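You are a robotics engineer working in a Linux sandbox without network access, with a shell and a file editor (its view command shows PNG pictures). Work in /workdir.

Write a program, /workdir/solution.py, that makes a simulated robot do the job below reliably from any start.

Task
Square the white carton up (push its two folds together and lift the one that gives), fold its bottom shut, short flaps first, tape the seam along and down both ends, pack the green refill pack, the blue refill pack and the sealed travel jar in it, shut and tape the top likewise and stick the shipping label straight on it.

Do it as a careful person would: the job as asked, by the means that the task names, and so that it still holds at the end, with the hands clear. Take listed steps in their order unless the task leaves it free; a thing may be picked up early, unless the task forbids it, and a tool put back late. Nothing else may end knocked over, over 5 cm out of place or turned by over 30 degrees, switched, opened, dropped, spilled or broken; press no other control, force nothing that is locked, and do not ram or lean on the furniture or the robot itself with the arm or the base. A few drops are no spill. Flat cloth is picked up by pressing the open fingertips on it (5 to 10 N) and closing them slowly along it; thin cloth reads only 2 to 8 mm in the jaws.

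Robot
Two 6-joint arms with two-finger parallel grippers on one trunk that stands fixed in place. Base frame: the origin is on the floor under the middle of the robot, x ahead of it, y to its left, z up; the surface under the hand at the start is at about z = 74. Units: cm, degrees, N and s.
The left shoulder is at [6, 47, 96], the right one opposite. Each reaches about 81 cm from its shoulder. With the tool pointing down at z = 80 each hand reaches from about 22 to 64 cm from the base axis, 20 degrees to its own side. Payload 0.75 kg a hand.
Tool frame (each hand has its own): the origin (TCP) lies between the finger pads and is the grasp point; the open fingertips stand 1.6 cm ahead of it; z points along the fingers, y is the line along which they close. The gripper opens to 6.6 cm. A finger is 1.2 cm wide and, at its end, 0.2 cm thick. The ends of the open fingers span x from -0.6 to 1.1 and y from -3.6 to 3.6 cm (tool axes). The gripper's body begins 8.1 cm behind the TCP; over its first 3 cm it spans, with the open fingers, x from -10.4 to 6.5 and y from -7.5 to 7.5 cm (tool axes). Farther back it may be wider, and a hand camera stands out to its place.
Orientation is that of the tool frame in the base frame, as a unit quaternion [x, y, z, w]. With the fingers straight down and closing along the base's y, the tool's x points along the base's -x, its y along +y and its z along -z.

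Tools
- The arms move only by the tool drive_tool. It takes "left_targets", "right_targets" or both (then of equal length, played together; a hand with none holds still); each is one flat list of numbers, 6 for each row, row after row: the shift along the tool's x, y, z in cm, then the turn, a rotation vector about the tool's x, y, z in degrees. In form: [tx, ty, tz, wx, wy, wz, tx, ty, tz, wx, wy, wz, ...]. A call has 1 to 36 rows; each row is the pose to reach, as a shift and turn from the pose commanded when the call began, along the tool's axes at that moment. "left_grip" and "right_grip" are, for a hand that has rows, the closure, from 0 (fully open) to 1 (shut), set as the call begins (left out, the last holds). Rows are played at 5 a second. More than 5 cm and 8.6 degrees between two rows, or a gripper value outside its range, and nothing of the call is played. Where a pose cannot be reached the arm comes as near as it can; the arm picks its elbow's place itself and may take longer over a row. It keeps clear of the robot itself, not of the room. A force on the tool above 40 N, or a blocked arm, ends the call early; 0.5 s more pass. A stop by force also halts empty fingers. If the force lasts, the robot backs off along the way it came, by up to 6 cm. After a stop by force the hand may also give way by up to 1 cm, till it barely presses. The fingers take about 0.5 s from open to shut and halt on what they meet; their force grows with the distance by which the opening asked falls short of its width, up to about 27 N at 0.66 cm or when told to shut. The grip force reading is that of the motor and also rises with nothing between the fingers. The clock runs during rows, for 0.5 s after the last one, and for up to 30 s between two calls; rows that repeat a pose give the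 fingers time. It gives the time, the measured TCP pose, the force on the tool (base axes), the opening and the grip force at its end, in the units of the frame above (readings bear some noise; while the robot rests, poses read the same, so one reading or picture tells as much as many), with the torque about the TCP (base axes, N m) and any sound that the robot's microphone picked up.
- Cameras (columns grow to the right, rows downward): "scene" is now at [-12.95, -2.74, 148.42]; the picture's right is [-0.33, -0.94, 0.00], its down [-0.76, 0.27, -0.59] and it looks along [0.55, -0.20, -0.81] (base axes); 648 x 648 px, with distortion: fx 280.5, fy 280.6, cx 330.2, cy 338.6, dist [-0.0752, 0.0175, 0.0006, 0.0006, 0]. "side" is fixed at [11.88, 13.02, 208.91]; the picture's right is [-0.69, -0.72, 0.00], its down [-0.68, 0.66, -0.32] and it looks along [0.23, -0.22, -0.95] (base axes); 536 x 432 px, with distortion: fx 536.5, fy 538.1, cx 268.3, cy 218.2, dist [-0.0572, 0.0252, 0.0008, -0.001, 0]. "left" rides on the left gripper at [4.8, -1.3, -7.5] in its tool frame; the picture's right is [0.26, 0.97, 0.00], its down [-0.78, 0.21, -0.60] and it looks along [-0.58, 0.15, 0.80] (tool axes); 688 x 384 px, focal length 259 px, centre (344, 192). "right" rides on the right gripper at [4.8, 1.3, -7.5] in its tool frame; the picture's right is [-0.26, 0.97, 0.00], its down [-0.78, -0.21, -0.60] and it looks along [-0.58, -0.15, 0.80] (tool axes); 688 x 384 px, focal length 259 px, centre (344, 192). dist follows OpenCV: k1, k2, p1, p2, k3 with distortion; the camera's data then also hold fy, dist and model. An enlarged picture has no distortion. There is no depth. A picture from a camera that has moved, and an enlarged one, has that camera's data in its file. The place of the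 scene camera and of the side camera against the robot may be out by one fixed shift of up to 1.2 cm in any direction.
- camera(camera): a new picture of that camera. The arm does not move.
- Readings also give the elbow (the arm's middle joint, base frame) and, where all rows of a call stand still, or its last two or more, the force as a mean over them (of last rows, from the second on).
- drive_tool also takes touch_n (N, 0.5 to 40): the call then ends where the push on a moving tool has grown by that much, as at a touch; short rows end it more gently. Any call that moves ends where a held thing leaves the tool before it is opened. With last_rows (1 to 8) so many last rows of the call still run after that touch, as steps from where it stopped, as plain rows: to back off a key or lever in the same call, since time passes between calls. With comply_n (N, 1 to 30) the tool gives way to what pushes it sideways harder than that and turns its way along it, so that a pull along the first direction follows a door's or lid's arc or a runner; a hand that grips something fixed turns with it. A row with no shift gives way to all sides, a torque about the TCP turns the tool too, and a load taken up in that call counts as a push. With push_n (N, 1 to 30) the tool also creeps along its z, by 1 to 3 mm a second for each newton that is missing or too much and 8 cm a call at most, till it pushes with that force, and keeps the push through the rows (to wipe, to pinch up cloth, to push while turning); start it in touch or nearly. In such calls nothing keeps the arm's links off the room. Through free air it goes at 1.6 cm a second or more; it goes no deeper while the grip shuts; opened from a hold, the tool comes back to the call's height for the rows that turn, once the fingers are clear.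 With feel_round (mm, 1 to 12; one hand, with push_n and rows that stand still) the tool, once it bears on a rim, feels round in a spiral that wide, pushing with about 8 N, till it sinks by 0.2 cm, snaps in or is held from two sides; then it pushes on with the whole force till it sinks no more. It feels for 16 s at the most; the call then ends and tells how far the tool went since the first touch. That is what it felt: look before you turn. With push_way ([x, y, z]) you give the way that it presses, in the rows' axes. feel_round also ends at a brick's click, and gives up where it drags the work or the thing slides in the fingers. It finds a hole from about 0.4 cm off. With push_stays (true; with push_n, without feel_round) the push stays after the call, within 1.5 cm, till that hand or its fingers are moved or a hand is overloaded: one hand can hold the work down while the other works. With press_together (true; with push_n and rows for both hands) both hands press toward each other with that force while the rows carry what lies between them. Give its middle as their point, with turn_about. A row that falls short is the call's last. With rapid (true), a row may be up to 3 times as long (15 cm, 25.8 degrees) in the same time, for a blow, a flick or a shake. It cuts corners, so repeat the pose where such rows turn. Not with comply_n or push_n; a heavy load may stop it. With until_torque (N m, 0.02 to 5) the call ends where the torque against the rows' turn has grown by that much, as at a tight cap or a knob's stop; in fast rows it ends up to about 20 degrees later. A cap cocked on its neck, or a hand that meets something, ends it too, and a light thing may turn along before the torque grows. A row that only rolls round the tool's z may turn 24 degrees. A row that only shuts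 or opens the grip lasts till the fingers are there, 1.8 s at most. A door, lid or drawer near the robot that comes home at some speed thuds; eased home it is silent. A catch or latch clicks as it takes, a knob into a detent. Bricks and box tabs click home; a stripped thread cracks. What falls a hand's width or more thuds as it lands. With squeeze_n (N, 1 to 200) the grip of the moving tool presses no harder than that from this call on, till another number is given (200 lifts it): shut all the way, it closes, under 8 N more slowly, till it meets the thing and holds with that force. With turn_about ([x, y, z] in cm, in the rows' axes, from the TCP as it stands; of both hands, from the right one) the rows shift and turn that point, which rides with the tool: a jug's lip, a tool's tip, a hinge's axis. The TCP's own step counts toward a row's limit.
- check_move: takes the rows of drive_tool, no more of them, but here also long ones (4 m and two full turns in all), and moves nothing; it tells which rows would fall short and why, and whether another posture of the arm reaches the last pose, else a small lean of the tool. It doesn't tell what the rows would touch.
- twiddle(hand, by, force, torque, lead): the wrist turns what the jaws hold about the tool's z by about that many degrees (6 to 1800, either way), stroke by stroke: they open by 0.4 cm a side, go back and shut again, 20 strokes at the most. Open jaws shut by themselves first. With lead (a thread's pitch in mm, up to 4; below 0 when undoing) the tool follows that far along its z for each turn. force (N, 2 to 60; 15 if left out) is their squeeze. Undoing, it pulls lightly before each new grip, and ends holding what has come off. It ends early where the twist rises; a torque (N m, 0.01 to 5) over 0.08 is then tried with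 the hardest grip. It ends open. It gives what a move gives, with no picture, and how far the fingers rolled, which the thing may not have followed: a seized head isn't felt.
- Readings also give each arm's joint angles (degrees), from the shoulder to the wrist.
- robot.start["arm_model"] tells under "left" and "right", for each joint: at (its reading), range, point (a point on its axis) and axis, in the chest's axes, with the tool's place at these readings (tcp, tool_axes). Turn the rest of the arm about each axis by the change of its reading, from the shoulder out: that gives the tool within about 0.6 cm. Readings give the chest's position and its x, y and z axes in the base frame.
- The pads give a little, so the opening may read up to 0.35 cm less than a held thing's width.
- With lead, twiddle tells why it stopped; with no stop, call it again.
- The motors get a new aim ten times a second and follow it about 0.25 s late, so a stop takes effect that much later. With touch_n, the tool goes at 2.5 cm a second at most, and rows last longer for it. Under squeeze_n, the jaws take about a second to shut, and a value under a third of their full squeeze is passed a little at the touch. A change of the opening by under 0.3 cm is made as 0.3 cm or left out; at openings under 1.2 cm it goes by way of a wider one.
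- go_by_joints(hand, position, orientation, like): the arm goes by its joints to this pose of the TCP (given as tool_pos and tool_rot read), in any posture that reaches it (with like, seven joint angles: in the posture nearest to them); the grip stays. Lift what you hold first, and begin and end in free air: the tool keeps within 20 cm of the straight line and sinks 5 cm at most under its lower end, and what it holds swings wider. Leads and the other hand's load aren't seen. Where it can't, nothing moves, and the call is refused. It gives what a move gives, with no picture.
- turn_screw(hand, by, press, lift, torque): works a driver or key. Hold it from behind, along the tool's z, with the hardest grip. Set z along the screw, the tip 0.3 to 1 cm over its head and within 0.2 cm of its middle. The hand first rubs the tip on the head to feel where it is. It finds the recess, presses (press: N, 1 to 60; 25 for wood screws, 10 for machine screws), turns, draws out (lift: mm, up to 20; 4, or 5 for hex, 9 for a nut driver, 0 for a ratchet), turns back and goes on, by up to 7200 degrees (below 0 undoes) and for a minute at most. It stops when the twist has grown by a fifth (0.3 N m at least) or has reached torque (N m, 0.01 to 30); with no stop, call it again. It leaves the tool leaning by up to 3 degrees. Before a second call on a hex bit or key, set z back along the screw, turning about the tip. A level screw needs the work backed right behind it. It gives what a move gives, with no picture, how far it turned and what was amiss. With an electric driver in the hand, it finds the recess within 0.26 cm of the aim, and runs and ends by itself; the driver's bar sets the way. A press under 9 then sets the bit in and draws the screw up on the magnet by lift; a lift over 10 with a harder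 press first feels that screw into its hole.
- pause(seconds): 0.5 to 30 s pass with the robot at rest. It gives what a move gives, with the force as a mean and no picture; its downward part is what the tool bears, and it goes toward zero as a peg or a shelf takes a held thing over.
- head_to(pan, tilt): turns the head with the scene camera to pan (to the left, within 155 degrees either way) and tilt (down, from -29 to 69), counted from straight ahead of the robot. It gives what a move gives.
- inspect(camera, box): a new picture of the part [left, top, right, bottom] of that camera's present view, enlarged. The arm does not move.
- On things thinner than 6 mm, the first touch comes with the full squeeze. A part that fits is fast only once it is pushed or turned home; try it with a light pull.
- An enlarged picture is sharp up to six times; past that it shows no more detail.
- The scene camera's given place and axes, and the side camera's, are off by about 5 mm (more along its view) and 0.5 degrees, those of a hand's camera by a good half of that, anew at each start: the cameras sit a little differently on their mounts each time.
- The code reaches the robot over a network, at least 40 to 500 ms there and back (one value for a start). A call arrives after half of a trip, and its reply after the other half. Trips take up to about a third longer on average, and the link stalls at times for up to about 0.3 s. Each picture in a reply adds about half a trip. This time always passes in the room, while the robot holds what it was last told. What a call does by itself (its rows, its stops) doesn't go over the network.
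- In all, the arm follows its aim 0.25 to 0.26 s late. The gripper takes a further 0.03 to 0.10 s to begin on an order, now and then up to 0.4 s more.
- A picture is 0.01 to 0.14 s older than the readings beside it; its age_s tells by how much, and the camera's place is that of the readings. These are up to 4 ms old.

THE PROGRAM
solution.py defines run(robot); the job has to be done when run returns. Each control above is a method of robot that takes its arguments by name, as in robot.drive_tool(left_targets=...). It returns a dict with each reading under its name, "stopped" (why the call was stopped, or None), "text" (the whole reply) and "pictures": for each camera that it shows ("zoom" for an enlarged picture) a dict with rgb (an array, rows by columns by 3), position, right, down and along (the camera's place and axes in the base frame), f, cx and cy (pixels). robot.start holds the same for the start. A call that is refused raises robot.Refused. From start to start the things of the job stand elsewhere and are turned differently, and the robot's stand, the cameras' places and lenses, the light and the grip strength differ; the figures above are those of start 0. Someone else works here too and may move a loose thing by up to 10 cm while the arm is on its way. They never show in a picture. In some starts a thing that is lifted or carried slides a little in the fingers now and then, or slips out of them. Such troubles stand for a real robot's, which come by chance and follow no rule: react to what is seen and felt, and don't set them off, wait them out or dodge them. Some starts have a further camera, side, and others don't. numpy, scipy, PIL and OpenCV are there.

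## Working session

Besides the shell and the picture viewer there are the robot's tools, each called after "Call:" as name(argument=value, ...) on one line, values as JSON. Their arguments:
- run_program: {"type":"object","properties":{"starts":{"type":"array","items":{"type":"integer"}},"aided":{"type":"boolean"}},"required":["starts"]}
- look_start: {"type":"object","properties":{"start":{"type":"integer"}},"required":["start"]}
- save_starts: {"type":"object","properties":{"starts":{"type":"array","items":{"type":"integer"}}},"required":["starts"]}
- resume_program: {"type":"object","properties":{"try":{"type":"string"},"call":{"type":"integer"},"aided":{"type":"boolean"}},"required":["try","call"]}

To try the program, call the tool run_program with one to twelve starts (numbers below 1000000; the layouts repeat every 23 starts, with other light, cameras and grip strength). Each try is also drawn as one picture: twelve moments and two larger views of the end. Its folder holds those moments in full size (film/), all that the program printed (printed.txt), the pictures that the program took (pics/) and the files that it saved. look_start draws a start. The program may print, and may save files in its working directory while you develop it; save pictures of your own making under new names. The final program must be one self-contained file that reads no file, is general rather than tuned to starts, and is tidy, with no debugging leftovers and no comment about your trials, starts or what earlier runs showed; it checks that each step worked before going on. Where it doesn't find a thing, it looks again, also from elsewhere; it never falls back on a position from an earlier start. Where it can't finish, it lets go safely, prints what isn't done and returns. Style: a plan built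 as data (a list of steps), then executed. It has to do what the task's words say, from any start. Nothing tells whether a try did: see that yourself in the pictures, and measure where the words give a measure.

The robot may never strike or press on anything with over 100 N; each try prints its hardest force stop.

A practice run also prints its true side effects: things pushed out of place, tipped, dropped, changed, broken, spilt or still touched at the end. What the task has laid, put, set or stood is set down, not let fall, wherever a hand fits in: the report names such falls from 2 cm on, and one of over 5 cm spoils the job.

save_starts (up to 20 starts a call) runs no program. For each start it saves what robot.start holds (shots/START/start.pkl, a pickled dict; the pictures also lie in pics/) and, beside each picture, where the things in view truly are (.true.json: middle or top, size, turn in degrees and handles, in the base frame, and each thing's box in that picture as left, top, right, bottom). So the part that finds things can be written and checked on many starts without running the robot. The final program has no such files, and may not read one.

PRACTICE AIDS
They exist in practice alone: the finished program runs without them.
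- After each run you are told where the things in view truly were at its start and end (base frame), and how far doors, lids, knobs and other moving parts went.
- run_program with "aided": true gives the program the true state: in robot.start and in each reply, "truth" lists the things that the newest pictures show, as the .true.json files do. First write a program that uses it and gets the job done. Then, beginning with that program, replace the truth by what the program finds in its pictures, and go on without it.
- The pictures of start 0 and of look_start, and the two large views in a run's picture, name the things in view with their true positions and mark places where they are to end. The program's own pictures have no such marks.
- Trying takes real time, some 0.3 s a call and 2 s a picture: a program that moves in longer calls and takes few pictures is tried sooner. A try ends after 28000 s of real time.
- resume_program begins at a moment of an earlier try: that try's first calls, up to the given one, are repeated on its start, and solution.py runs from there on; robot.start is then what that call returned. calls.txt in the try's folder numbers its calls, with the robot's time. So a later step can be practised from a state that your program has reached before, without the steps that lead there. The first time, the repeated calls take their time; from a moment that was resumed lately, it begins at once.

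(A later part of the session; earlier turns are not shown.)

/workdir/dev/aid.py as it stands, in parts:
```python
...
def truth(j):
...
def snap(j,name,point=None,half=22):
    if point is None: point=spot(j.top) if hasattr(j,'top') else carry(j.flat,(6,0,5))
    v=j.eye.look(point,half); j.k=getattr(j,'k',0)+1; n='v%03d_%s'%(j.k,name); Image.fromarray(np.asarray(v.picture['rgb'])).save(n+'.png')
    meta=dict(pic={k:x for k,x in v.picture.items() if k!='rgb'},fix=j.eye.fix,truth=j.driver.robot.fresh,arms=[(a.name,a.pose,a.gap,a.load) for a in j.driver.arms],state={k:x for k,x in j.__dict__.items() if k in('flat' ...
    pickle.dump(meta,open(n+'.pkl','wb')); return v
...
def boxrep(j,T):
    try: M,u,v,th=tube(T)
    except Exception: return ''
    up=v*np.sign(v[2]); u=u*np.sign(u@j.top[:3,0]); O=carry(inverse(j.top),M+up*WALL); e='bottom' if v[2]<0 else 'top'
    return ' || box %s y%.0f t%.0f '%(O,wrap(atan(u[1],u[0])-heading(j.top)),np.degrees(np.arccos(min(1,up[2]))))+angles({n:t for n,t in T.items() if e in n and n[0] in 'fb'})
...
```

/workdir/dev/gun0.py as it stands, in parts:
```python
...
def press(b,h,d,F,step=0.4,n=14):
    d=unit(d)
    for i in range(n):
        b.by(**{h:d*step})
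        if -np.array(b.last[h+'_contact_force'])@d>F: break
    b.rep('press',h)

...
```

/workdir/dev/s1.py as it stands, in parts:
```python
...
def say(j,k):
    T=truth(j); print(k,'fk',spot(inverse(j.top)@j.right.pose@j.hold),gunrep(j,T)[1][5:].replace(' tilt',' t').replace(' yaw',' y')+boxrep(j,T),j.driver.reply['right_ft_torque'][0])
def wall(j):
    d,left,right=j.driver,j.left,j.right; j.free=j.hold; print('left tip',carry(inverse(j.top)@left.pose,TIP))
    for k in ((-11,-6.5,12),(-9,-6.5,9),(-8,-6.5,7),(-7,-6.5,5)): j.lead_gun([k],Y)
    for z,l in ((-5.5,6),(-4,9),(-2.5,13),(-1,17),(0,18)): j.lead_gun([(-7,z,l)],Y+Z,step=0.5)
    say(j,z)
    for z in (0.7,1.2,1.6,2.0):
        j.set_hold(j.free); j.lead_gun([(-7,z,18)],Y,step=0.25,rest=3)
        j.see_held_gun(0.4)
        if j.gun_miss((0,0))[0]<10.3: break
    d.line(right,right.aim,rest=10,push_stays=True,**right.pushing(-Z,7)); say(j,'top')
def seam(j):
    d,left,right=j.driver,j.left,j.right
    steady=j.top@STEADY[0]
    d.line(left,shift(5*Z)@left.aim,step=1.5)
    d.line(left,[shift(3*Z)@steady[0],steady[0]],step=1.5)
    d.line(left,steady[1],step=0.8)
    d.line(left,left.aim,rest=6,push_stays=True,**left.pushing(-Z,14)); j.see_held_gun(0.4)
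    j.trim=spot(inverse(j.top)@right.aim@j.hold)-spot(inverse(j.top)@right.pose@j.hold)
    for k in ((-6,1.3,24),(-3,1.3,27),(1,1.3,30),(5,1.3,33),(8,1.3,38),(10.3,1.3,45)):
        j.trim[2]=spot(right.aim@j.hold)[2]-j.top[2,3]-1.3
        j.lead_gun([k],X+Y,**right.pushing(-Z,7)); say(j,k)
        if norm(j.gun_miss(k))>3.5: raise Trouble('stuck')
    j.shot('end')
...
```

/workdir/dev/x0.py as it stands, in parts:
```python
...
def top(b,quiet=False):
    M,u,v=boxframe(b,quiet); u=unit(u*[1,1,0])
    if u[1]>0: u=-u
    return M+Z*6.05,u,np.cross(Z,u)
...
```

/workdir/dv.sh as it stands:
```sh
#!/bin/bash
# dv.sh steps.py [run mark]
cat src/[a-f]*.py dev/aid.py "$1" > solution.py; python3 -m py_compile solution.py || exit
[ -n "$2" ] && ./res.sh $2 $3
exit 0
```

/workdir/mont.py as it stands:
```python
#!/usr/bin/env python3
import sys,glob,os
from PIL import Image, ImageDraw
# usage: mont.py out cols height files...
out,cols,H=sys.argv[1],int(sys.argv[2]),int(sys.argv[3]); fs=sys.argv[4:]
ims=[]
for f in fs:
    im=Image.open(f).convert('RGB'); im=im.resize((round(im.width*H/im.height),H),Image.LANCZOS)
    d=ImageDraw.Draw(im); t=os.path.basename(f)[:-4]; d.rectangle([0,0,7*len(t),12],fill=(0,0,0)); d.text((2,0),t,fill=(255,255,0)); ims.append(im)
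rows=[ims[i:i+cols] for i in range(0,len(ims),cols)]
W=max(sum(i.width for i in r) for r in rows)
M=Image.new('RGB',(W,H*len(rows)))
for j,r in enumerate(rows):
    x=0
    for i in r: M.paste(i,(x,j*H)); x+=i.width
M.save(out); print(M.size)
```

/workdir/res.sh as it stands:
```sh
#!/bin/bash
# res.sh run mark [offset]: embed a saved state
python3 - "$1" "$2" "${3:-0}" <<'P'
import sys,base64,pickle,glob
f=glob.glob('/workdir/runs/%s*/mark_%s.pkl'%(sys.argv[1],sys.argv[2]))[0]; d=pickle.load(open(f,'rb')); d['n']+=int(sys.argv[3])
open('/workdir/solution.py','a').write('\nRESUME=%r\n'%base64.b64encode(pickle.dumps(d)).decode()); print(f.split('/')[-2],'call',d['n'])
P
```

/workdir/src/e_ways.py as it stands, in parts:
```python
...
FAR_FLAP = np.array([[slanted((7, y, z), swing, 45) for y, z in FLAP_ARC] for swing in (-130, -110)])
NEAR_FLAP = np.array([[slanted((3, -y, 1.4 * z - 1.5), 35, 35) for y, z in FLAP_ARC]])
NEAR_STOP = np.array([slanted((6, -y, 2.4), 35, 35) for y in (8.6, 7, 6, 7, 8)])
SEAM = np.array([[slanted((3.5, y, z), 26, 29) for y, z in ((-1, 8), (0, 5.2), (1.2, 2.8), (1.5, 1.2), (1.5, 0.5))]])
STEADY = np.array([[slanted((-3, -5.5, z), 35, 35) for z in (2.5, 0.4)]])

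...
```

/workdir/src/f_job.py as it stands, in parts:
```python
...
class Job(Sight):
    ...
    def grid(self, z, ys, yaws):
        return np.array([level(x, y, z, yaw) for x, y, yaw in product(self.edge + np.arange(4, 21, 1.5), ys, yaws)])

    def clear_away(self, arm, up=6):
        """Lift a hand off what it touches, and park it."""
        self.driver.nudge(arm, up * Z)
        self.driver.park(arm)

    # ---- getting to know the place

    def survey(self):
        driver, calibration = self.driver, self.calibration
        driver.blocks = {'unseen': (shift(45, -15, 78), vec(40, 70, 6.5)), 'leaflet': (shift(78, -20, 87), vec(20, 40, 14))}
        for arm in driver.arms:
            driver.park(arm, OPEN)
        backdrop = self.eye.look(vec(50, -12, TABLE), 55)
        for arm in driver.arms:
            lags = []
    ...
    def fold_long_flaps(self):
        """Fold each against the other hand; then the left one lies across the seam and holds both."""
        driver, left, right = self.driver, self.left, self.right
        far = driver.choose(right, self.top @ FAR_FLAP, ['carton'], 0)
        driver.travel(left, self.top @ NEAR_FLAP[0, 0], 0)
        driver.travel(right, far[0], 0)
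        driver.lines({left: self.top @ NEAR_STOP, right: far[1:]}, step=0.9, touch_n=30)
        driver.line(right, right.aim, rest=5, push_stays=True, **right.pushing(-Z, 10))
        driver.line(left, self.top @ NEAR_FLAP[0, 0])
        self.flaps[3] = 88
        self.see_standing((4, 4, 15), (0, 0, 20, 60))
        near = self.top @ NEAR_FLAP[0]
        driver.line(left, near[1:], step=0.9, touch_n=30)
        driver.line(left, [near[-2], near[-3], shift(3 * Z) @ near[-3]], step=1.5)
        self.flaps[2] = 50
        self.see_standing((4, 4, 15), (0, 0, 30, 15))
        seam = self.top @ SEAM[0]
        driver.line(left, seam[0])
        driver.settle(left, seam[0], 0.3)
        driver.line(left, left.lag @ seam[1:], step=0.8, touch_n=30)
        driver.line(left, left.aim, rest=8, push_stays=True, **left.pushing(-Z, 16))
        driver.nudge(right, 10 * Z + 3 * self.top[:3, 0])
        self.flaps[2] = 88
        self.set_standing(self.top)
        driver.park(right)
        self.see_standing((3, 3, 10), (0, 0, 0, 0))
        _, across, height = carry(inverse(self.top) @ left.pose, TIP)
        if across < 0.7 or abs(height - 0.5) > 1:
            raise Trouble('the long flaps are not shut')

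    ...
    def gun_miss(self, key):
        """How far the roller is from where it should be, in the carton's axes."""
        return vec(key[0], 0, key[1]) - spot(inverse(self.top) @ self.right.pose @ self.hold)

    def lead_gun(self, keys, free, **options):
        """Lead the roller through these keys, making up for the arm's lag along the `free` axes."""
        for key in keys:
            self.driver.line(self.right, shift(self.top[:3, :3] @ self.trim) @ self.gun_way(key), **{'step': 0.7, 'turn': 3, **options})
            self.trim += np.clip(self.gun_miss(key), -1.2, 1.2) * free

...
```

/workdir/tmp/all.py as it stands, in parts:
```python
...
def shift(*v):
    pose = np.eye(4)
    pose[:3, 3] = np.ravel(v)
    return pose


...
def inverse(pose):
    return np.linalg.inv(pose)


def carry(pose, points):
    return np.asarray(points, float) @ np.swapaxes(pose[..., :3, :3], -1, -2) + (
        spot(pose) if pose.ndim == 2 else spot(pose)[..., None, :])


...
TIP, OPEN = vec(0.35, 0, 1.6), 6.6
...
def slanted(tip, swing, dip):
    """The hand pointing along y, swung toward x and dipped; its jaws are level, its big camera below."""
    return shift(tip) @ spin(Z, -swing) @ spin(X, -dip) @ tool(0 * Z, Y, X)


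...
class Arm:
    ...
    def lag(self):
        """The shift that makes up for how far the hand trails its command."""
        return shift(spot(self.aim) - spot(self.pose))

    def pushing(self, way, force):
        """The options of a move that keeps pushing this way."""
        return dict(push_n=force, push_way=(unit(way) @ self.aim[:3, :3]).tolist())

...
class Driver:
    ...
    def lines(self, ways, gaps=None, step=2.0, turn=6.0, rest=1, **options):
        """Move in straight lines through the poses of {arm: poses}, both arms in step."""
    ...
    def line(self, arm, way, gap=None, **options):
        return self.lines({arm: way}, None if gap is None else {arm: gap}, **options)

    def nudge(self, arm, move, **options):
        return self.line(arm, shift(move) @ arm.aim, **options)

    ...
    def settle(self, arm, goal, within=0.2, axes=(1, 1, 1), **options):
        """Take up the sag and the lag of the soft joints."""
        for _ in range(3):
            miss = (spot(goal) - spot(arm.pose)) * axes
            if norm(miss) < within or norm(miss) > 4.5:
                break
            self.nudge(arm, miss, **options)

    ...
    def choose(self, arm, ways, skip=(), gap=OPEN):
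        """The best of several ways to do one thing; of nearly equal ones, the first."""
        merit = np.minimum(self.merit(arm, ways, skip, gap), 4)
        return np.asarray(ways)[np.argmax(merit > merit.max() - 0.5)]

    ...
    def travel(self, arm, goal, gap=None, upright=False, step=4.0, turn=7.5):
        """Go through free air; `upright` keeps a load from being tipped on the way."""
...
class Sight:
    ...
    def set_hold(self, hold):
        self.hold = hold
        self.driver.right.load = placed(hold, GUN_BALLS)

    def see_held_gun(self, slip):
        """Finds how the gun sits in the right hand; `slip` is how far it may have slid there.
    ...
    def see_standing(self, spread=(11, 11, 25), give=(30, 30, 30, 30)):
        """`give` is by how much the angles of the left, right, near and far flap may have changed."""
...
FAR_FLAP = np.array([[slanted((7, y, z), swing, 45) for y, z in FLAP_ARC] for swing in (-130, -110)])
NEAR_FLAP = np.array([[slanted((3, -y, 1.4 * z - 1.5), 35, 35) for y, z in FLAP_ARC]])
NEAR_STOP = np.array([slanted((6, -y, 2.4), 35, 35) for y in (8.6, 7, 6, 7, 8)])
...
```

Call:
resume_program(try="runs/100_start12", call=197, aided=true)

```text
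start 12: the program ran to its end; ended at 570 s after 82 calls; force stops 0; side effects: order box is still touched; order box back bottom is still touched; order box front bottom is still touched; order gun is still touched; picture: runs/110_start12/film.png
truly, at the start (base frame, cm): white carton middle [40.0, -12.5, 74.2], turned -90.0 degrees; refill pack middle [26.2, 9.2, 76.0], turned 78.0 degrees; white carton inside top [34.5, -12.5, 81.8], turned -90.0 degrees; refill pack middle [37.0, 10.0, 76.0], turned -93.0 degrees; sealed travel jar middle [27.2, 27.3, 79.1], turned 106.0 degrees; shipping label middle [50.0, 14.0, 81.5], turned -90.0 degrees; white carton left bottom flap middle [30.5, -9.0, 74.8], turned to 0.0 degrees (shut 90.0, open 0.0); white carton left wall middle [40.0, -9.0, 74.8], turned to 2.0 degrees (shut 90.0, open 0.0); white carton front bottom flap middle [30.1, -12.5, 74.2], turned to 0.0 degrees (shut 90.0, open 0.0); white carton left top flap middle [49.5, -9.0, 74.8], turned to 0.0 degrees (shut 90.0, open 0.0); white carton front top flap middle [49.9, -12.5, 74.2], turned to 0.0 degrees (shut 90.0, open 0.0); white carton back bottom flap middle [30.1, -27.5, 75.1], turned to 0.0 degrees (shut 90.0, open 0.0); white carton back wall middle [40.0, -27.5, 75.1], turned to 178.0 degrees (shut 90.0, open 0.0); white carton back top flap middle [49.9, -27.5, 75.1], turned to 0.0 degrees (shut 90.0, open 0.0); label feeder middle [52.6, 14.0, 77.7], turned -90.0 degrees
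truly, at the end (base frame, cm): white carton middle [18.5, -6.6, 87.6], turned -95.0 degrees; refill pack middle [60.8, 37.8, 76.0], turned 0.0 degrees; white carton inside top [26.1, -7.4, 93.1], turned -95.0 degrees; refill pack middle [43.3, 37.7, 76.0], turned -179.0 degrees; sealed travel jar middle [27.2, 27.3, 79.1], turned 106.0 degrees; shipping label middle [50.0, 14.0, 81.5], turned -90.0 degrees; white carton front bottom flap middle [22.2, -7.0, 93.6], turned to 91.3 degrees (shut 90.0, open 0.0); white carton back bottom flap middle [30.0, -7.8, 93.7], turned to 91.3 degrees (shut 90.0, open 0.0); white carton right bottom flap middle [25.4, -14.9, 92.2], turned to 105.6 degrees (shut 90.0, open 0.0); white carton left bottom flap middle [26.8, 0.1, 92.3], turned to 105.5 degrees (shut 90.0, open 0.0); white carton back wall middle [33.8, -8.1, 87.7], turned to 90.1 degrees (shut 90.0, open 0.0); white carton right wall middle [25.1, -18.5, 87.5], turned to 89.9 degrees (shut 90.0, open 0.0); blue tape gun middle [29.5, -3.0, 108.4], turned 109.0 degrees; white carton left wall middle [27.2, 3.8, 87.7], turned to 89.9 degrees (shut 90.0, open 0.0); white carton front top flap middle [19.0, -6.6, 77.7], turned to 6.0 degrees (shut 90.0, open 0.0); white carton right top flap middle [25.2, -18.4, 78.1], turned to -0.0 degrees (shut 90.0, open 0.0)
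truly, parts that move: white carton left bottom flap turns from 90 (shut) to 0 (open) degrees: 0 at the start, 0 to 105.5 on the way, 105.5 at the end; white carton left wall turns from 90 (shut) to 0 (open) degrees: 2 at the start, 2 to 89.9 on the way, 89.9 at the end; white carton front bottom flap turns from 90 (shut) to 0 (open) degrees: 0 at the start, -1.3 to 91.3 on the way, 91.3 at the end; white carton left top flap turns from 90 (shut) to 0 (open) degrees: 0 at the start, 0 to 1.2 on the way, 1.2 at the end; white carton front top flap turns from 90 (shut) to 0 (open) degrees: 0 at the start, -1.8 to 16.3 on the way, 6 at the end; white carton back bottom flap turns from 90 (shut) to 0 (open) degrees: 0 at the start, -1.3 to 91.3 on the way, 91.3 at the end; white carton back wall turns from 90 (shut) to 0 (open) degrees: 178 at the start, 90.1 to 178 on the way, 90.1 at the end; white carton back top flap turns from 90 (shut) to 0 (open) degrees: 0 at the start, -0.9 to 16.8 on the way, 3.3 at the end
   v19 top (30.4 -12.6 93.7 y-95) sh 90 [98. 98.  3. 90.] q 0.59 true (30.8 -12.6 y-95) z 93.6 tilt 0 sh 89 bbf=91 fbf=1 lbf=102 rbf=104
   v20 top (33.1 -12.7 93.7 y-99) sh 90 [ 98.  98.   9. 102.] q 0.65 true (33.7 -12.6 y-99) z 93.5 tilt 1 sh 90 bbf=91 fbf=2 lbf=102 rbf=104
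   v21 top (31.4 -12.5 93.7 y-98) sh 90 [ 98.  98.  88. 102.] q 0.54 true (31.8 -12.4 y-98) z 93.6 tilt 1 sh 90 bbf=91 fbf=86 lbf=103 rbf=105
#7 fold_long_flaps done: call 222 t=480 cpu 4 margin 2.4
   v22 hand gun (55.6 -54.8 76.9 y11) -> (56.2 -54.9 76.9 y12) q 0.86 true (55.5 -55.7 76.9 y10)
#8 take_gun done: call 234 t=508 cpu 2 margin 2.4
   v23 held q 0.87 err [ 0.1  0.1 -0.4] grip [-24.1   3.6   0.1] pitch 23 off -0.4 -0.0 | roller [19.6  1.2  3.3] lean 33 tilt 1.9 yaw 0.7
   v24 held q 0.78 err [ 0.4 -0.3 -0.1] grip [-24.4   3.6  -0.1] pitch 23 off -2.0 -1.5 | roller [-14.1  -0.3  -3.9] lean 15 tilt -0.0 yaw 0.7
#9 reach_wall done: call 246 t=528 cpu 2 margin 2.4
left tip [3.6 4.5 0.7]
   [254 drive_tool]  ['heard: rip']
0 fk [-7.8  0.4  0.1] [-24.6   3.7  -0.1] pitch 22 off 5.5 -0.7 | roller [-11.3   1.1   0.8] lean 25 t 1.0 y 0.1 || box [ 0.1  0.3 -0.1] y1 t1 bbf=91 fbf=86 0.1
   v25 held q 0.84 err [ 0.1 -0.2 -0.1] grip [-24.6   3.6  -0.1] pitch 22 off 5.0 -0.5 | roller [-11.    0.7   1. ] lean 25 tilt 1.0 yaw 0.2
   v26 held q 0.82 err [ 0.1 -0.1 -0.2] grip [-24.6   3.6  -0.1] pitch 23 off 0.9 0.2 | roller [-9.1  0.6  1.7] lean 21 tilt 1.0 yaw -1.4
   [266 drive_tool]  ['heard: rip']
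top fk [-9.1  0.7  1.2] [-24.6   3.6  -0.1] pitch 23 off 0.7 0.2 | roller [-9.2  0.6  1.4] lean 21 t 1.0 y -1.5 || box [ 0.1  0.7 -0. ] y1 t0 bbf=91 fbf=91 -0.22
#10 wall done: call 268 t=554 cpu 2 margin 2.4
   v27 held q 0.64 err [-0.1  1.5 -1.3] grip [-24.9   3.7  -0.3] pitch 44 off 11.0 -11.6 | roller [-13.8  -9.6   1.9] lean 33 tilt -24.9 yaw 3.2
(-6, 1.3, 24) fk [-9.2 -2.6 -2.3] [-25.6   3.7  -0.1] pitch 54 off 24.7 -12.3 | roller [-14.   -8.5   1.6] lean 43 t -21.2 y -3.1 || box [-4.4 -6.  -0. ] y3 t1 bbf=91 fbf=91 1.38
TROUBLE seam stuck
   at l tip [ 25.6 -10.4  94.2] err [-0.7 -1.5  0.4] F [ 1.5 -9.9 16.5] w 0.0 ease 5.7
   at r tip [ 32.1 -11.9 114.1] err [-2.7  2.9 -0.6] F [ 5.2 28.5 -1.7] w 3.65 ease 12.0
```

```bash
cd /workdir && cat runs/110_start12/printed.txt | cut -c1-210
```

```text
   v19 top (30.4 -12.6 93.7 y-95) sh 90 [98. 98.  3. 90.] q 0.59 true (30.8 -12.6 y-95) z 93.6 tilt 0 sh 89 bbf=91 fbf=1 lbf=102 rbf=104
   v20 top (33.1 -12.7 93.7 y-99) sh 90 [ 98.  98.   9. 102.] q 0.65 true (33.7 -12.6 y-99) z 93.5 tilt 1 sh 90 bbf=91 fbf=2 lbf=102 rbf=104
   v21 top (31.4 -12.5 93.7 y-98) sh 90 [ 98.  98.  88. 102.] q 0.54 true (31.8 -12.4 y-98) z 93.6 tilt 1 sh 90 bbf=91 fbf=86 lbf=103 rbf=105
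#7 fold_long_flaps done: call 222 t=480 cpu 4 margin 2.4
   v22 hand gun (55.6 -54.8 76.9 y11) -> (56.2 -54.9 76.9 y12) q 0.86 true (55.5 -55.7 76.9 y10)
#8 take_gun done: call 234 t=508 cpu 2 margin 2.4
   v23 held q 0.87 err [ 0.1  0.1 -0.4] grip [-24.1   3.6   0.1] pitch 23 off -0.4 -0.0 | roller [19.6  1.2  3.3] lean 33 tilt 1.9 yaw 0.7
   v24 held q 0.78 err [ 0.4 -0.3 -0.1] grip [-24.4   3.6  -0.1] pitch 23 off -2.0 -1.5 | roller [-14.1  -0.3  -3.9] lean 15 tilt -0.0 yaw 0.7
#9 reach_wall done: call 246 t=528 cpu 2 margin 2.4
left tip [3.6 4.5 0.7]
   [254 drive_tool]  ['heard: rip']
0 fk [-7.8  0.4  0.1] [-24.6   3.7  -0.1] pitch 22 off 5.5 -0.7 | roller [-11.3   1.1   0.8] lean 25 t 1.0 y 0.1 || box [ 0.1  0.3 -0.1] y1 t1 bbf=91 fbf=86 0.1
   v25 held q 0.84 err [ 0.1 -0.2 -0.1] grip [-24.6   3.6  -0.1] pitch 22 off 5.0 -0.5 | roller [-11.    0.7   1. ] lean 25 tilt 1.0 yaw 0.2
   v26 held q 0.82 err [ 0.1 -0.1 -0.2] grip [-24.6   3.6  -0.1] pitch 23 off 0.9 0.2 | roller [-9.1  0.6  1.7] lean 21 tilt 1.0 yaw -1.4
   [266 drive_tool]  ['heard: rip']
top fk [-9.1  0.7  1.2] [-24.6   3.6  -0.1] pitch 23 off 0.7 0.2 | roller [-9.2  0.6  1.4] lean 21 t 1.0 y -1.5 || box [ 0.1  0.7 -0. ] y1 t0 bbf=91 fbf=91 -0.22
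#10 wall done: call 268 t=554 cpu 2 margin 2.4
   v27 held q 0.64 err [-0.1  1.5 -1.3] grip [-24.9   3.7  -0.3] pitch 44 off 11.0 -11.6 | roller [-13.8  -9.6   1.9] lean 33 tilt -24.9 yaw 3.2
(-6, 1.3, 24) fk [-9.2 -2.6 -2.3] [-25.6   3.7  -0.1] pitch 54 off 24.7 -12.3 | roller [-14.   -8.5   1.6] lean 43 t -21.2 y -3.1 || box [-4.4 -6.  -0. ] y3 t1 bbf=91 fbf=91 1.38
TROUBLE seam stuck
   at l tip [ 25.6 -10.4  94.2] err [-0.7 -1.5  0.4] F [ 1.5 -9.9 16.5] w 0.0 ease 5.7
   at r tip [ 32.1 -11.9 114.1] err [-2.7  2.9 -0.6] F [ 5.2 28.5 -1.7] w 3.65 ease 12.0
```

```bash
cd /workdir && ls runs/110_start12/film; python3 mont.py tmp/m.png 3 480 runs/110_start12/v019_top.png runs/110_start12/v020_top.png runs/110_start12/v021_top.png runs/110_start12/film/01* runs/110_start12/film/02* runs/110_start12/v027_held.png; grep -n "drive_tool" runs/110_start12/calls.txt | sed -n '150,175p' | cut -c1-150; cat runs/101_start12/printed.txt | cut -c1-200
```

```text
00_423s.png
01_446s.png
02_459s.png
03_481s.png
04_487s.png
05_513s.png
06_542s.png
07_546s.png
08_550s.png
09_554s.png
10_569s.png
11_570s.png
(2016, 960)
   v19 top (30.1 -12.7 93.7 y-95) sh 90 [98. 98.  5. 85.] q 0.70 true (30.6 -12.7 y-95) z 93.6 tilt 0 sh 90 bbf=91 fbf=1 lbf=102 rbf=104
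   v20 top (32.2 -12.9 93.7 y-95) sh 90 [98. 98.  8. 88.] q 0.76 true (32.6 -12.8 y-95) z 93.6 tilt 1 sh 90 bbf=91 fbf=5 lbf=102 rbf=105
   v21 top (29.6 -12.6 93.7 y-95) sh 90 [98. 98. 88. 88.] q 0.49 true (30.0 -12.6 y-95) z 93.5 tilt 1 sh 89 bbf=87 fbf=82 lbf=102 rbf=105
#7 fold_long_flaps done: call 220 t=476 cpu 4 margin 2.4
     [222] r tip [42.8  6.3 -9.1] err [0.2 0.2 0.3] F [0.5 0.  4.5] w 5.0 
   v22 hand gun (55.6 -54.8 76.9 y11) -> (56.2 -54.8 76.9 y12) q 0.86 true (55.5 -55.7 76.9 y10)
     [226] r tip [ 43.    7.1 -14.6] err [0.  0.3 0.3] F [0.2 2.  4.8] w 5.0 
     [227] r tip [ 43.    6.9 -14.9] err [0.  0.4 0.3] F [0.  2.3 5.1] w 5.0 
     [228] r tip [ 43.    6.8 -18.6] err [0.1 0.4 0.3] F [-0.4  1.4  4.8] w 5.0 
     [229] r tip [ 43.1   6.9 -18.7] err [0.1 0.4 0.3] F [1.  1.8 8.7] w 2.2 
     [230] r tip [35.5 27.2 10. ] err [ 0.3 -0.3 -0.6] F [ -0.8 -11.7  -8.5] w 2.2 
   v23 hang grip [-23.8   3.7   2.4] pitch -5 off -1.0 1.7 | roller [ 36.1  35.7 -10.9] lean 10 tilt 24.0 yaw -24.1
     [234] r tip [34.6 28.7 10.5] err [-0.1  0.1 -1. ] F [ 1.   8.6 -2.1] w 2.2 
   v24 swung grip [-24.2   3.7   1.3] pitch 46 off -0.6 -1.2 | roller [ 35.1  37.3 -11.2] lean 10 tilt 25.0 yaw -21.2
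     [238] r tip [35.  27.9 10.2] err [ 0.2 -0.4 -0.8] F [-1.8 -9.3 -7.2] w 2.2 
   v25 back grip [-24.3   3.8   1.4] pitch 46 off -0.6 -3.2 | roller [ 39.2  28.4 -12.8] lean 1 tilt 3.1 yaw -21.7
#8 take_gun done: call 241 t=509 cpu 3 margin 2.4
   v26 at grip [-24.5   3.5   1.5] pitch 45 off -0.9 0.5 | roller [16.8  0.4  2.7] lean 33 tilt 2.8 yaw -3.3
   v27 at grip [-25.2   3.5   1.5] pitch 42 off -4.8 2.5 | roller [7.9 1.7 2.5] lean 29 tilt 6.0 yaw -3.4
   v28 at grip [-25.2   3.6   1.5] pitch 42 off -4.6 0.7 | roller [-14.3   1.5  -1.3] lean 13 tilt 3.9 yaw -3.1
   v29 at grip [-25.2   3.5   1.3] pitch 43 off -5.0 -0.5 | roller [-13.    1.4  -6.4] lean 5 tilt 3.1 yaw -2.3
#9 show done: call 261 t=533 cpu 2 margin 2.4
```

View /workdir/tmp/m.png

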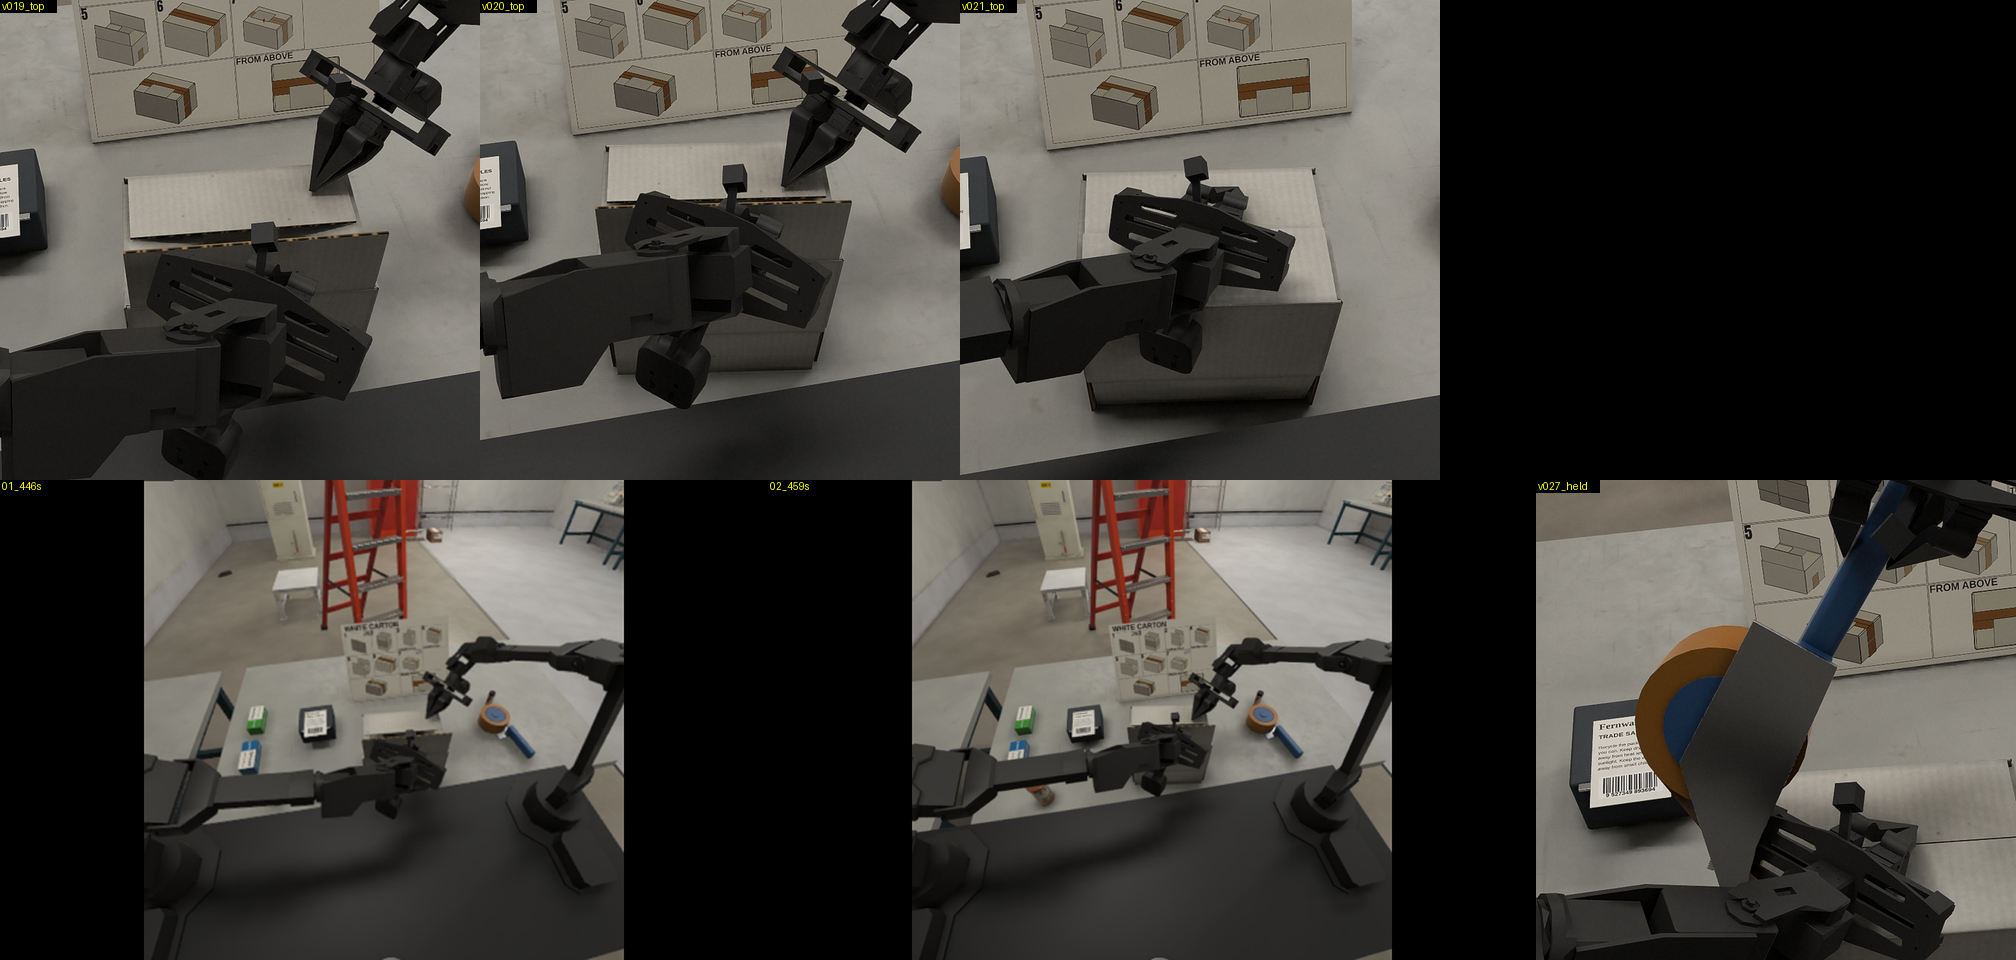

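```bash
cd /workdir && cat > dev/s2.py <<'EOF'
STEPS=[('survey',),('clear_goods',),('drag_flat',),('square_up',),('stand_up',),('fold_short_flaps',),('longf',)]
def sayl(j,k):
    T=truth(j); I=inverse(j.top); print(k,'L',carry(I@j.left.pose,TIP),'F',j.left.force@j.top[:3,:3],'R',carry(I@j.right.pose,TIP),boxrep(j,T))
def longf(self):
        driver, left, right = self.driver, self.left, self.right
        far = driver.choose(right, self.top @ FAR_FLAP, ['carton'], 0)
        driver.travel(left, self.top @ NEAR_FLAP[0, 0], 0)
        driver.travel(right, far[0], 0)
        driver.lines({left: self.top @ NEAR_STOP, right: far[1:]}, step=0.9, touch_n=30); sayl(self,'far')
        driver.line(right, right.aim, rest=5, push_stays=True, **right.pushing(-Z, 10)); sayl(self,'push')
        driver.line(left, self.top @ NEAR_FLAP[0, 0])
        self.flaps[3] = 88
        self.see_standing((4, 4, 15), (0, 0, 20, 60))
        near = self.top @ NEAR_FLAP[0]
        for k in near[1:]:
            driver.line(left, k, step=0.9, touch_n=30); sayl(self,carry(inverse(self.top)@k,TIP)); snap(self,'n')
        for k in [near[-2], near[-3], shift(3 * Z) @ near[-3]]:
            driver.line(left, k, step=1.5); sayl(self,carry(inverse(self.top)@k,TIP))
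EOF
./dv.sh dev/s2.py 100 6
```

```text
100_start12 call 197
```

Call:
resume_program(try="runs/100_start12", call=197, aided=true)

```text
start 12: the program ran to its end; ended at 475 s after 41 calls; force stops 0; side effects: order box back bottom is still touched; picture: runs/111_start12/film.png
truly, at the start (base frame, cm): white carton middle [40.0, -12.5, 74.2], turned -90.0 degrees; refill pack middle [26.2, 9.2, 76.0], turned 78.0 degrees; white carton inside top [34.5, -12.5, 81.8], turned -90.0 degrees; refill pack middle [37.0, 10.0, 76.0], turned -93.0 degrees; sealed travel jar middle [27.2, 27.3, 79.1], turned 106.0 degrees; shipping label middle [50.0, 14.0, 81.5], turned -90.0 degrees; white carton left bottom flap middle [30.5, -9.0, 74.8], turned to 0.0 degrees (shut 90.0, open 0.0); white carton left wall middle [40.0, -9.0, 74.8], turned to 2.0 degrees (shut 90.0, open 0.0); white carton front bottom flap middle [30.1, -12.5, 74.2], turned to 0.0 degrees (shut 90.0, open 0.0); white carton left top flap middle [49.5, -9.0, 74.8], turned to 0.0 degrees (shut 90.0, open 0.0); white carton front top flap middle [49.9, -12.5, 74.2], turned to 0.0 degrees (shut 90.0, open 0.0); white carton back bottom flap middle [30.1, -27.5, 75.1], turned to 0.0 degrees (shut 90.0, open 0.0); white carton back wall middle [40.0, -27.5, 75.1], turned to 178.0 degrees (shut 90.0, open 0.0); white carton back top flap middle [49.9, -27.5, 75.1], turned to 0.0 degrees (shut 90.0, open 0.0); label feeder middle [52.6, 14.0, 77.7], turned -90.0 degrees
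truly, at the end (base frame, cm): white carton middle [23.7, -11.9, 87.6], turned -95.0 degrees; refill pack middle [60.8, 37.8, 76.0], turned 0.0 degrees; white carton inside top [31.3, -12.6, 93.1], turned -95.0 degrees; refill pack middle [43.3, 37.7, 76.0], turned -179.0 degrees; sealed travel jar middle [27.2, 27.3, 79.1], turned 106.0 degrees; shipping label middle [50.0, 14.0, 81.5], turned -90.0 degrees; white carton right bottom flap middle [30.7, -20.1, 92.3], turned to 104.9 degrees (shut 90.0, open 0.0); white carton front bottom flap middle [26.5, -12.2, 96.3], turned to 47.8 degrees (shut 90.0, open 0.0); white carton back bottom flap middle [35.2, -13.0, 93.6], turned to 91.2 degrees (shut 90.0, open 0.0); white carton right wall middle [30.4, -23.8, 87.6], turned to 89.5 degrees (shut 90.0, open 0.0); white carton back wall middle [39.0, -13.4, 87.6], turned to 90.5 degrees (shut 90.0, open 0.0); white carton left bottom flap middle [31.9, -5.2, 92.5], turned to 102.1 degrees (shut 90.0, open 0.0); white carton right top flap middle [30.3, -23.8, 78.1], turned to -0.0 degrees (shut 90.0, open 0.0); white carton left wall middle [32.3, -1.5, 87.6], turned to 89.5 degrees (shut 90.0, open 0.0); white carton front top flap middle [23.6, -11.9, 77.8], turned to -1.3 degrees (shut 90.0, open 0.0); white carton left top flap middle [32.3, -1.6, 78.2], turned to 1.1 degrees (shut 90.0, open 0.0)
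truly, parts that move: white carton left bottom flap turns from 90 (shut) to 0 (open) degrees: 0 at the start, 0 to 102.2 on the way, 102.1 at the end; white carton left wall turns from 90 (shut) to 0 (open) degrees: 2 at the start, 2 to 89.7 on the way, 89.5 at the end; white carton front bottom flap turns from 90 (shut) to 0 (open) degrees: 0 at the start, -1.3 to 88.4 on the way, 47.8 at the end; white carton left top flap turns from 90 (shut) to 0 (open) degrees: 0 at the start, 0 to 1.2 on the way, 1.1 at the end; white carton front top flap turns from 90 (shut) to 0 (open) degrees: 0 at the start, -1.9 to 1.4 on the way, -1.3 at the end; white carton back bottom flap turns from 90 (shut) to 0 (open) degrees: 0 at the start, -1.3 to 91.2 on the way, 91.2 at the end; white carton back wall turns from 90 (shut) to 0 (open) degrees: 178 at the start, 90.3 to 178 on the way, 90.5 at the end; white carton back top flap turns from 90 (shut) to 0 (open) degrees: 0 at the start, -0.3 to 3.1 on the way, 2.5 at the end
far L [ 6.5 -9.   2.1] F [ 9.5 -0.8  0.9] R [7.5 3.1 1.2]  || box [ 0.1 -0.5 -0. ] y0 t0 bbf=79 fbf=3
push L [ 6.5 -9.   2.1] F [ 6.3 -1.   0.6] R [7.5 3.  0.6]  || box [ 0.1 -0.5 -0. ] y0 t0 bbf=90 fbf=3
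   v19 top (30.7 -12.7 93.7 y-95) sh 90 [98. 98.  2. 90.] q 0.62 true (31.0 -12.6 y-95) z 93.6 tilt 0 sh 89 bbf=91 fbf=1 lbf=102 rbf=104
[ 3.  -9.1  5.9] L [ 3.1 -9.1  5.6] F [8.5 0.5 1.8] R [7.1 3.9 0.4]  || box [-0.1  0.3 -0. ] y0 t0 bbf=91 fbf=1
[ 3.  -6.5  6.1] L [ 3.2 -7.8  6.1] F [-12.2  -3.8  -0.3] R [7.1 3.9 0.4]  || box [-0.1  0.3 -0. ] y0 t0 bbf=91 fbf=4
[ 3.  -4.4  4.8] L [ 3.8 -6.7  5.6] F [-11.4  -7.6   3.6] R [7.1 4.  0.4]  || box [-0.   0.4 -0. ] y0 t0 bbf=91 fbf=13
[ 3.  -2.8  2.4] L [ 4.4 -5.4  4.5] F [ 2.  -5.  10.8] R [7.1 4.1 0.4]  || box [ 0.   0.5 -0. ] y0 t0 bbf=91 fbf=29
[ 3.  -2.2 -0.8] L [ 3.6 -2.5  1.1] F [ 1.4 -1.3  8.4] R [6.6 3.4 0.4]  || box [-0.1  0.7 -0. ] y0 t0 bbf=91 fbf=88
[ 3.  -2.8  2.4] L [ 3.  -2.7  1.5] F [ 0.4 -0.8 -2. ] R [6.5 3.4 0.4]  || box [-0.1  0.7 -0. ] y0 t0 bbf=91 fbf=80
[ 3.  -4.4  4.8] L [ 2.8 -4.1  3.2] F [ 1.2  0.1 -5.9] R [6.5 3.4 0.4]  || box [-0.1  0.7 -0. ] y0 t0 bbf=91 fbf=51
[ 3.  -4.4  7.8] L [ 3.  -4.2  6. ] F [ 1.8  1.2 -6.7] R [6.5 3.4 0.4]  || box [-0.1  0.7 -0. ] y0 t0 bbf=91 fbf=47
#7 longf done: call 238 t=474 cpu 3 margin 2.4
```

```bash
cd /workdir && python3 - <<'EOF'
s=open('src/e_ways.py').read()
a=s.index("NEAR_FLAP = "); b=s.index("NEAR_STOP = ")
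s=s[:a]+"NEAR_FLAP = np.array([[slanted((3, y, z), 35, 35) for y, z in ((-11.5, 7), (-9, 6.2), (-4, 6.2), (-2.3, 5), (-1.8, 2), (-2.2, -0.8))]])\n"+s[b:]
s=s.replace("slanted((-3, -5.5, z), 35, 35) for z in (2.5, 0.4)","slanted((3, -6.2, z), 30, 35) for z in (3, 0.4)")
open('src/e_ways.py','w').write(s)
s=open('src/f_job.py').read()
a=s.index("        driver.line(right, right.aim, rest=5, push_stays=True, **right.pushing(-Z, 10))\n        driver.line(left, self.top @ NEAR_FLAP[0, 0])"); b=s.index("        seam = self.top @ SEAM[0]")
s=s[:a]+'''        self.press(right, 16)
        driver.line(left, self.top @ NEAR_FLAP[0, 0])
        self.flaps[3] = 88
        self.see_standing((4, 4, 15), (0, 0, 20, 60))
        for _ in range(3):
            near = self.top @ NEAR_FLAP[0]
            driver.line(left, near, step=0.9, touch_n=30)
            driver.line(left, [self.top @ shift(0, -1, 1) @ NEAR_FLAP[0, k] for k in (4, 3)] + [shift(3 * Z) @ near[2]], step=1.5)
            self.flaps[2] = 35
            self.see_standing((4, 4, 15), (0, 0, 40, 0))
            if self.flaps[2] > 25:
                break
            driver.line(left, [shift(5 * Z) @ near[2], shift(4 * Z) @ near[0]])
'''+s[b:]
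s=s.replace("driver.line(left, left.aim, rest=8, push_stays=True, **left.pushing(-Z, 16))\n","self.press(left, 16)\n")
s=s.replace('''    # ---- getting to know the place
''','''    def press(self, arm, force):
        """Press down, and go on doing so while the other hand works."""
        self.driver.line(arm, arm.aim, rest=8, push_stays=True, **arm.pushing(-Z, force))

    # ---- getting to know the place
''')
open('src/f_job.py','w').write(s)
s=open('dev/s1.py').read()
s=s.replace("""    d.line(left,shift(5*Z)@left.aim,step=1.5)
    d.line(left,[shift(3*Z)@steady[0],steady[0]],step=1.5)
    d.line(left,steady[1],step=0.8)
    d.line(left,left.aim,rest=6,push_stays=True,**left.pushing(-Z,14)); j.see_held_gun(0.4)""","""    d.line(left,[shift(6*Z)@left.aim,shift(2*Z)@steady[0],steady[0]],step=1.5); d.settle(left,steady[0],0.3)
    d.line(left,left.lag@steady[1],step=0.8)
    j.press(left,16); j.see_held_gun(0.4); print('left tip',carry(inverse(j.top)@left.pose,TIP))""")
open('dev/s1.py','w').write(s)
EOF
./dv.sh dev/s1.py 100 6
```

```text
100_start12 call 197
```

Call:
resume_program(try="runs/100_start12", call=197, aided=true)

```text
start 12: the program ran to its end; ended at 584 s after 83 calls; force stops 0; side effects: order box back bottom is still touched; order gun is still touched; order box front bottom is still touched; picture: runs/112_start12/film.png
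truly, at the start (base frame, cm): white carton middle [40.0, -12.5, 74.2], turned -90.0 degrees; refill pack middle [26.2, 9.2, 76.0], turned 78.0 degrees; white carton inside top [34.5, -12.5, 81.8], turned -90.0 degrees; refill pack middle [37.0, 10.0, 76.0], turned -93.0 degrees; sealed travel jar middle [27.2, 27.3, 79.1], turned 106.0 degrees; shipping label middle [50.0, 14.0, 81.5], turned -90.0 degrees; white carton left bottom flap middle [30.5, -9.0, 74.8], turned to 0.0 degrees (shut 90.0, open 0.0); white carton left wall middle [40.0, -9.0, 74.8], turned to 2.0 degrees (shut 90.0, open 0.0); white carton front bottom flap middle [30.1, -12.5, 74.2], turned to 0.0 degrees (shut 90.0, open 0.0); white carton left top flap middle [49.5, -9.0, 74.8], turned to 0.0 degrees (shut 90.0, open 0.0); white carton front top flap middle [49.9, -12.5, 74.2], turned to 0.0 degrees (shut 90.0, open 0.0); white carton back bottom flap middle [30.1, -27.5, 75.1], turned to 0.0 degrees (shut 90.0, open 0.0); white carton back wall middle [40.0, -27.5, 75.1], turned to 178.0 degrees (shut 90.0, open 0.0); white carton back top flap middle [49.9, -27.5, 75.1], turned to 0.0 degrees (shut 90.0, open 0.0); label feeder middle [52.6, 14.0, 77.7], turned -90.0 degrees
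truly, at the end (base frame, cm): white carton middle [19.3, -16.0, 87.6], turned -96.0 degrees; refill pack middle [60.8, 37.8, 76.0], turned 0.0 degrees; white carton inside top [26.9, -16.8, 93.1], turned -96.0 degrees; refill pack middle [43.3, 37.7, 76.0], turned -179.0 degrees; sealed travel jar middle [27.2, 27.3, 79.1], turned 106.0 degrees; shipping label middle [50.0, 14.0, 81.5], turned -90.0 degrees; white carton front bottom flap middle [23.1, -16.4, 93.7], turned to 90.2 degrees (shut 90.0, open 0.0); white carton back bottom flap middle [30.8, -17.2, 93.6], turned to 91.3 degrees (shut 90.0, open 0.0); white carton left bottom flap middle [27.8, -9.3, 92.2], turned to 106.1 degrees (shut 90.0, open 0.0); white carton right bottom flap middle [26.1, -24.3, 92.3], turned to 105.0 degrees (shut 90.0, open 0.0); white carton back wall middle [34.6, -17.6, 87.6], turned to 89.9 degrees (shut 90.0, open 0.0); white carton left wall middle [28.2, -5.7, 87.6], turned to 90.1 degrees (shut 90.0, open 0.0); blue tape gun middle [33.3, -6.1, 104.8], turned 86.0 degrees; white carton right wall middle [25.7, -27.9, 87.6], turned to 90.1 degrees (shut 90.0, open 0.0); white carton front top flap middle [19.3, -16.0, 77.8], turned to 0.2 degrees (shut 90.0, open 0.0); white carton left top flap middle [28.1, -5.7, 78.1], turned to 1.0 degrees (shut 90.0, open 0.0)
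truly, parts that move: white carton left bottom flap turns from 90 (shut) to 0 (open) degrees: 0 at the start, 0 to 121 on the way, 106.1 at the end; white carton left wall turns from 90 (shut) to 0 (open) degrees: 2 at the start, 2 to 90.1 on the way, 90.1 at the end; white carton front bottom flap turns from 90 (shut) to 0 (open) degrees: 0 at the start, -1.3 to 90.5 on the way, 90.2 at the end; white carton left top flap turns from 90 (shut) to 0 (open) degrees: 0 at the start, 0 to 1.2 on the way, 1 at the end; white carton front top flap turns from 90 (shut) to 0 (open) degrees: 0 at the start, -3.1 to 2.3 on the way, 0.2 at the end; white carton back bottom flap turns from 90 (shut) to 0 (open) degrees: 0 at the start, -1.3 to 92.6 on the way, 91.3 at the end; white carton back wall turns from 90 (shut) to 0 (open) degrees: 178 at the start, 89.9 to 178 on the way, 89.9 at the end; white carton back top flap turns from 90 (shut) to 0 (open) degrees: 0 at the start, 0 to 18.6 on the way, 18.5 at the end
   v19 top (30.8 -12.8 93.7 y-95) sh 90 [98. 98.  4. 90.] q 0.73 true (31.1 -12.7 y-95) z 93.6 tilt 0 sh 89 bbf=91 fbf=1 lbf=102 rbf=104
   v20 top (33.1 -13.0 93.7 y-96) sh 90 [98. 98. 13. 90.] q 0.62 true (33.9 -12.9 y-95) z 93.4 tilt 2 sh 89 bbf=91 fbf=3 lbf=104 rbf=110
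   v21 top (33.0 -12.9 93.7 y-94) sh 90 [98. 98. 49. 90.] q 0.68 true (33.9 -13.0 y-95) z 93.4 tilt 2 sh 90 bbf=91 fbf=44 lbf=109 rbf=112
   v22 top (33.1 -13.0 93.7 y-93) sh 90 [98. 98. 88. 90.] q 0.63 true (33.9 -13.1 y-95) z 93.4 tilt 2 sh 90 bbf=92 fbf=90 lbf=118 rbf=120
#7 fold_long_flaps done: call 225 t=493 cpu 5 margin 2.4
   v23 hand gun (55.5 -54.8 76.9 y11) -> (56.1 -55.0 76.9 y12) q 0.86 true (55.5 -55.7 76.9 y10)
#8 take_gun done: call 237 t=522 cpu 2 margin 2.4
   v24 held q 0.86 err [ 0.1  0.2 -0.4] grip [-23.6   3.6   0.1] pitch 21 off -0.3 -0.2 | roller [19.8  1.8  3.6] lean 33 tilt 3.0 yaw 1.6
   v25 held q 0.85 err [ 0.3 -0.1 -0.3] grip [-23.7   3.6  -0.1] pitch 21 off -0.1 -1.5 | roller [-14.6  -0.2  -3.6] lean 16 tilt -0.1 yaw 1.1
#9 reach_wall done: call 249 t=542 cpu 3 margin 2.4
left tip [4.3 2.1 0.3]
   [254 drive_tool]  ['heard: rip']
   [256 drive_tool]  ['heard: rip']
   [257 drive_tool]  ['heard: rip']
0 fk [-8.1  0.4 -0.1] [-23.8   3.8  -0. ] pitch 21 off 6.3 -0.5 | roller [-10.9   0.6   0.7] lean 25 t -0.0 y -0.0 || box [ 0.2  0.5 -0.3] y-0 t2 bbf=92 fbf=90 0.05
   v26 held q 0.86 err [-0.   0.1 -0.3] grip [-23.8   3.7  -0.1] pitch 21 off 5.1 0.2 | roller [-10.1   0.4   1.2] lean 23 tilt 0.0 yaw -1.0
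top fk [-10.7   0.5   0.5] [-23.8   3.7  -0.1] pitch 21 off 5.3 1.0 | roller [-10.7   0.5   0.7] lean 25 t 1.0 y -1.5 || box [ 0.3  0.5 -0.3] y-0 t2 bbf=92 fbf=90 0.35
#10 wall done: call 267 t=565 cpu 1 margin 2.4
   [269 drive_tool]  ['heard: snap']
   v27 held q 0.85 err [ 0.2 -0.2 -0.2] grip [-23.9   3.7  -0.1] pitch 21 off -0.2 -1.0 | roller [-7.6  0.4 -2.6] lean 17 tilt -0.0 yaw -0.4
left tip [ 3.7 -5.8  0.6]
(-6, 1.3, 24) fk [-7.3 -0.4 -4.1] [-24.    3.6  -0.1] pitch 20 off 1.1 -0.7 | roller [-8.  -0.1 -3.7] lean 26 t 0.0 y 0.8 || box [ 4.2 -5.9 -0. ] y-3 t0 bbf=91 fbf=90 0.21
TROUBLE seam stuck
   at l tip [ 27.1 -16.5  94.3] err [ 0.4 -0.8  0.3] F [-0.3 -4.2 16.1] w 0.0 ease 4.7
   at r tip [ 33.1 -11.7 111.6] err [-0.3  0.4  0.5] F [ 7.1 12.8  3.8] w 2.18 ease 11.5
```

```bash
cd /workdir && python3 - <<'EOF'
s=open('src/f_job.py').read()
s=s.replace('''    def press(self, arm, force):
        """Press down, and go on doing so while the other hand works."""
        self.driver.line(arm, arm.aim, rest=8, push_stays=True, **arm.pushing(-Z, force))
''','''    def press(self, arm, force, toward=0 * Z):
        """Press down, and go on doing so while the other hand works; `toward` is in the carton's axes."""
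        self.driver.nudge(arm, self.top[:3, :3] @ toward, step=0.3, rest=8, push_stays=True, **arm.pushing(-Z, force))
''')
s=s.replace("self.press(right, 16)","self.press(right, 14, -1.2 * Y)")
s=s.replace("            driver.line(left, near, step=0.9, touch_n=30)\n","            driver.line(left, near[:2])\n            driver.line(left, near[2], step=0.3, rest=8)\n            driver.line(left, near[3:], step=0.4, touch_n=30)\n")
open('src/f_job.py','w').write(s)
s=open('dev/s1.py').read()
a=s.index("    for z in (0.7,1.2"); b=s.index("def seam")
s=s[:a]+"""    for z in (0.8,1.3,1.7,2.1,2.5):
        j.set_hold(j.free); j.lead_gun([(-7,z,18)],Y,step=0.25,rest=3)
        j.see_held_gun(0.4)
        if j.gun_miss((0,0))[0]<9.6: break
    j.press(right,7,0.7*X); say(j,'top')
"""+s[b:]
open('dev/s1.py','w').write(s)
EOF
./dv.sh dev/s1.py 100 6
```

```text
100_start12 call 197
```

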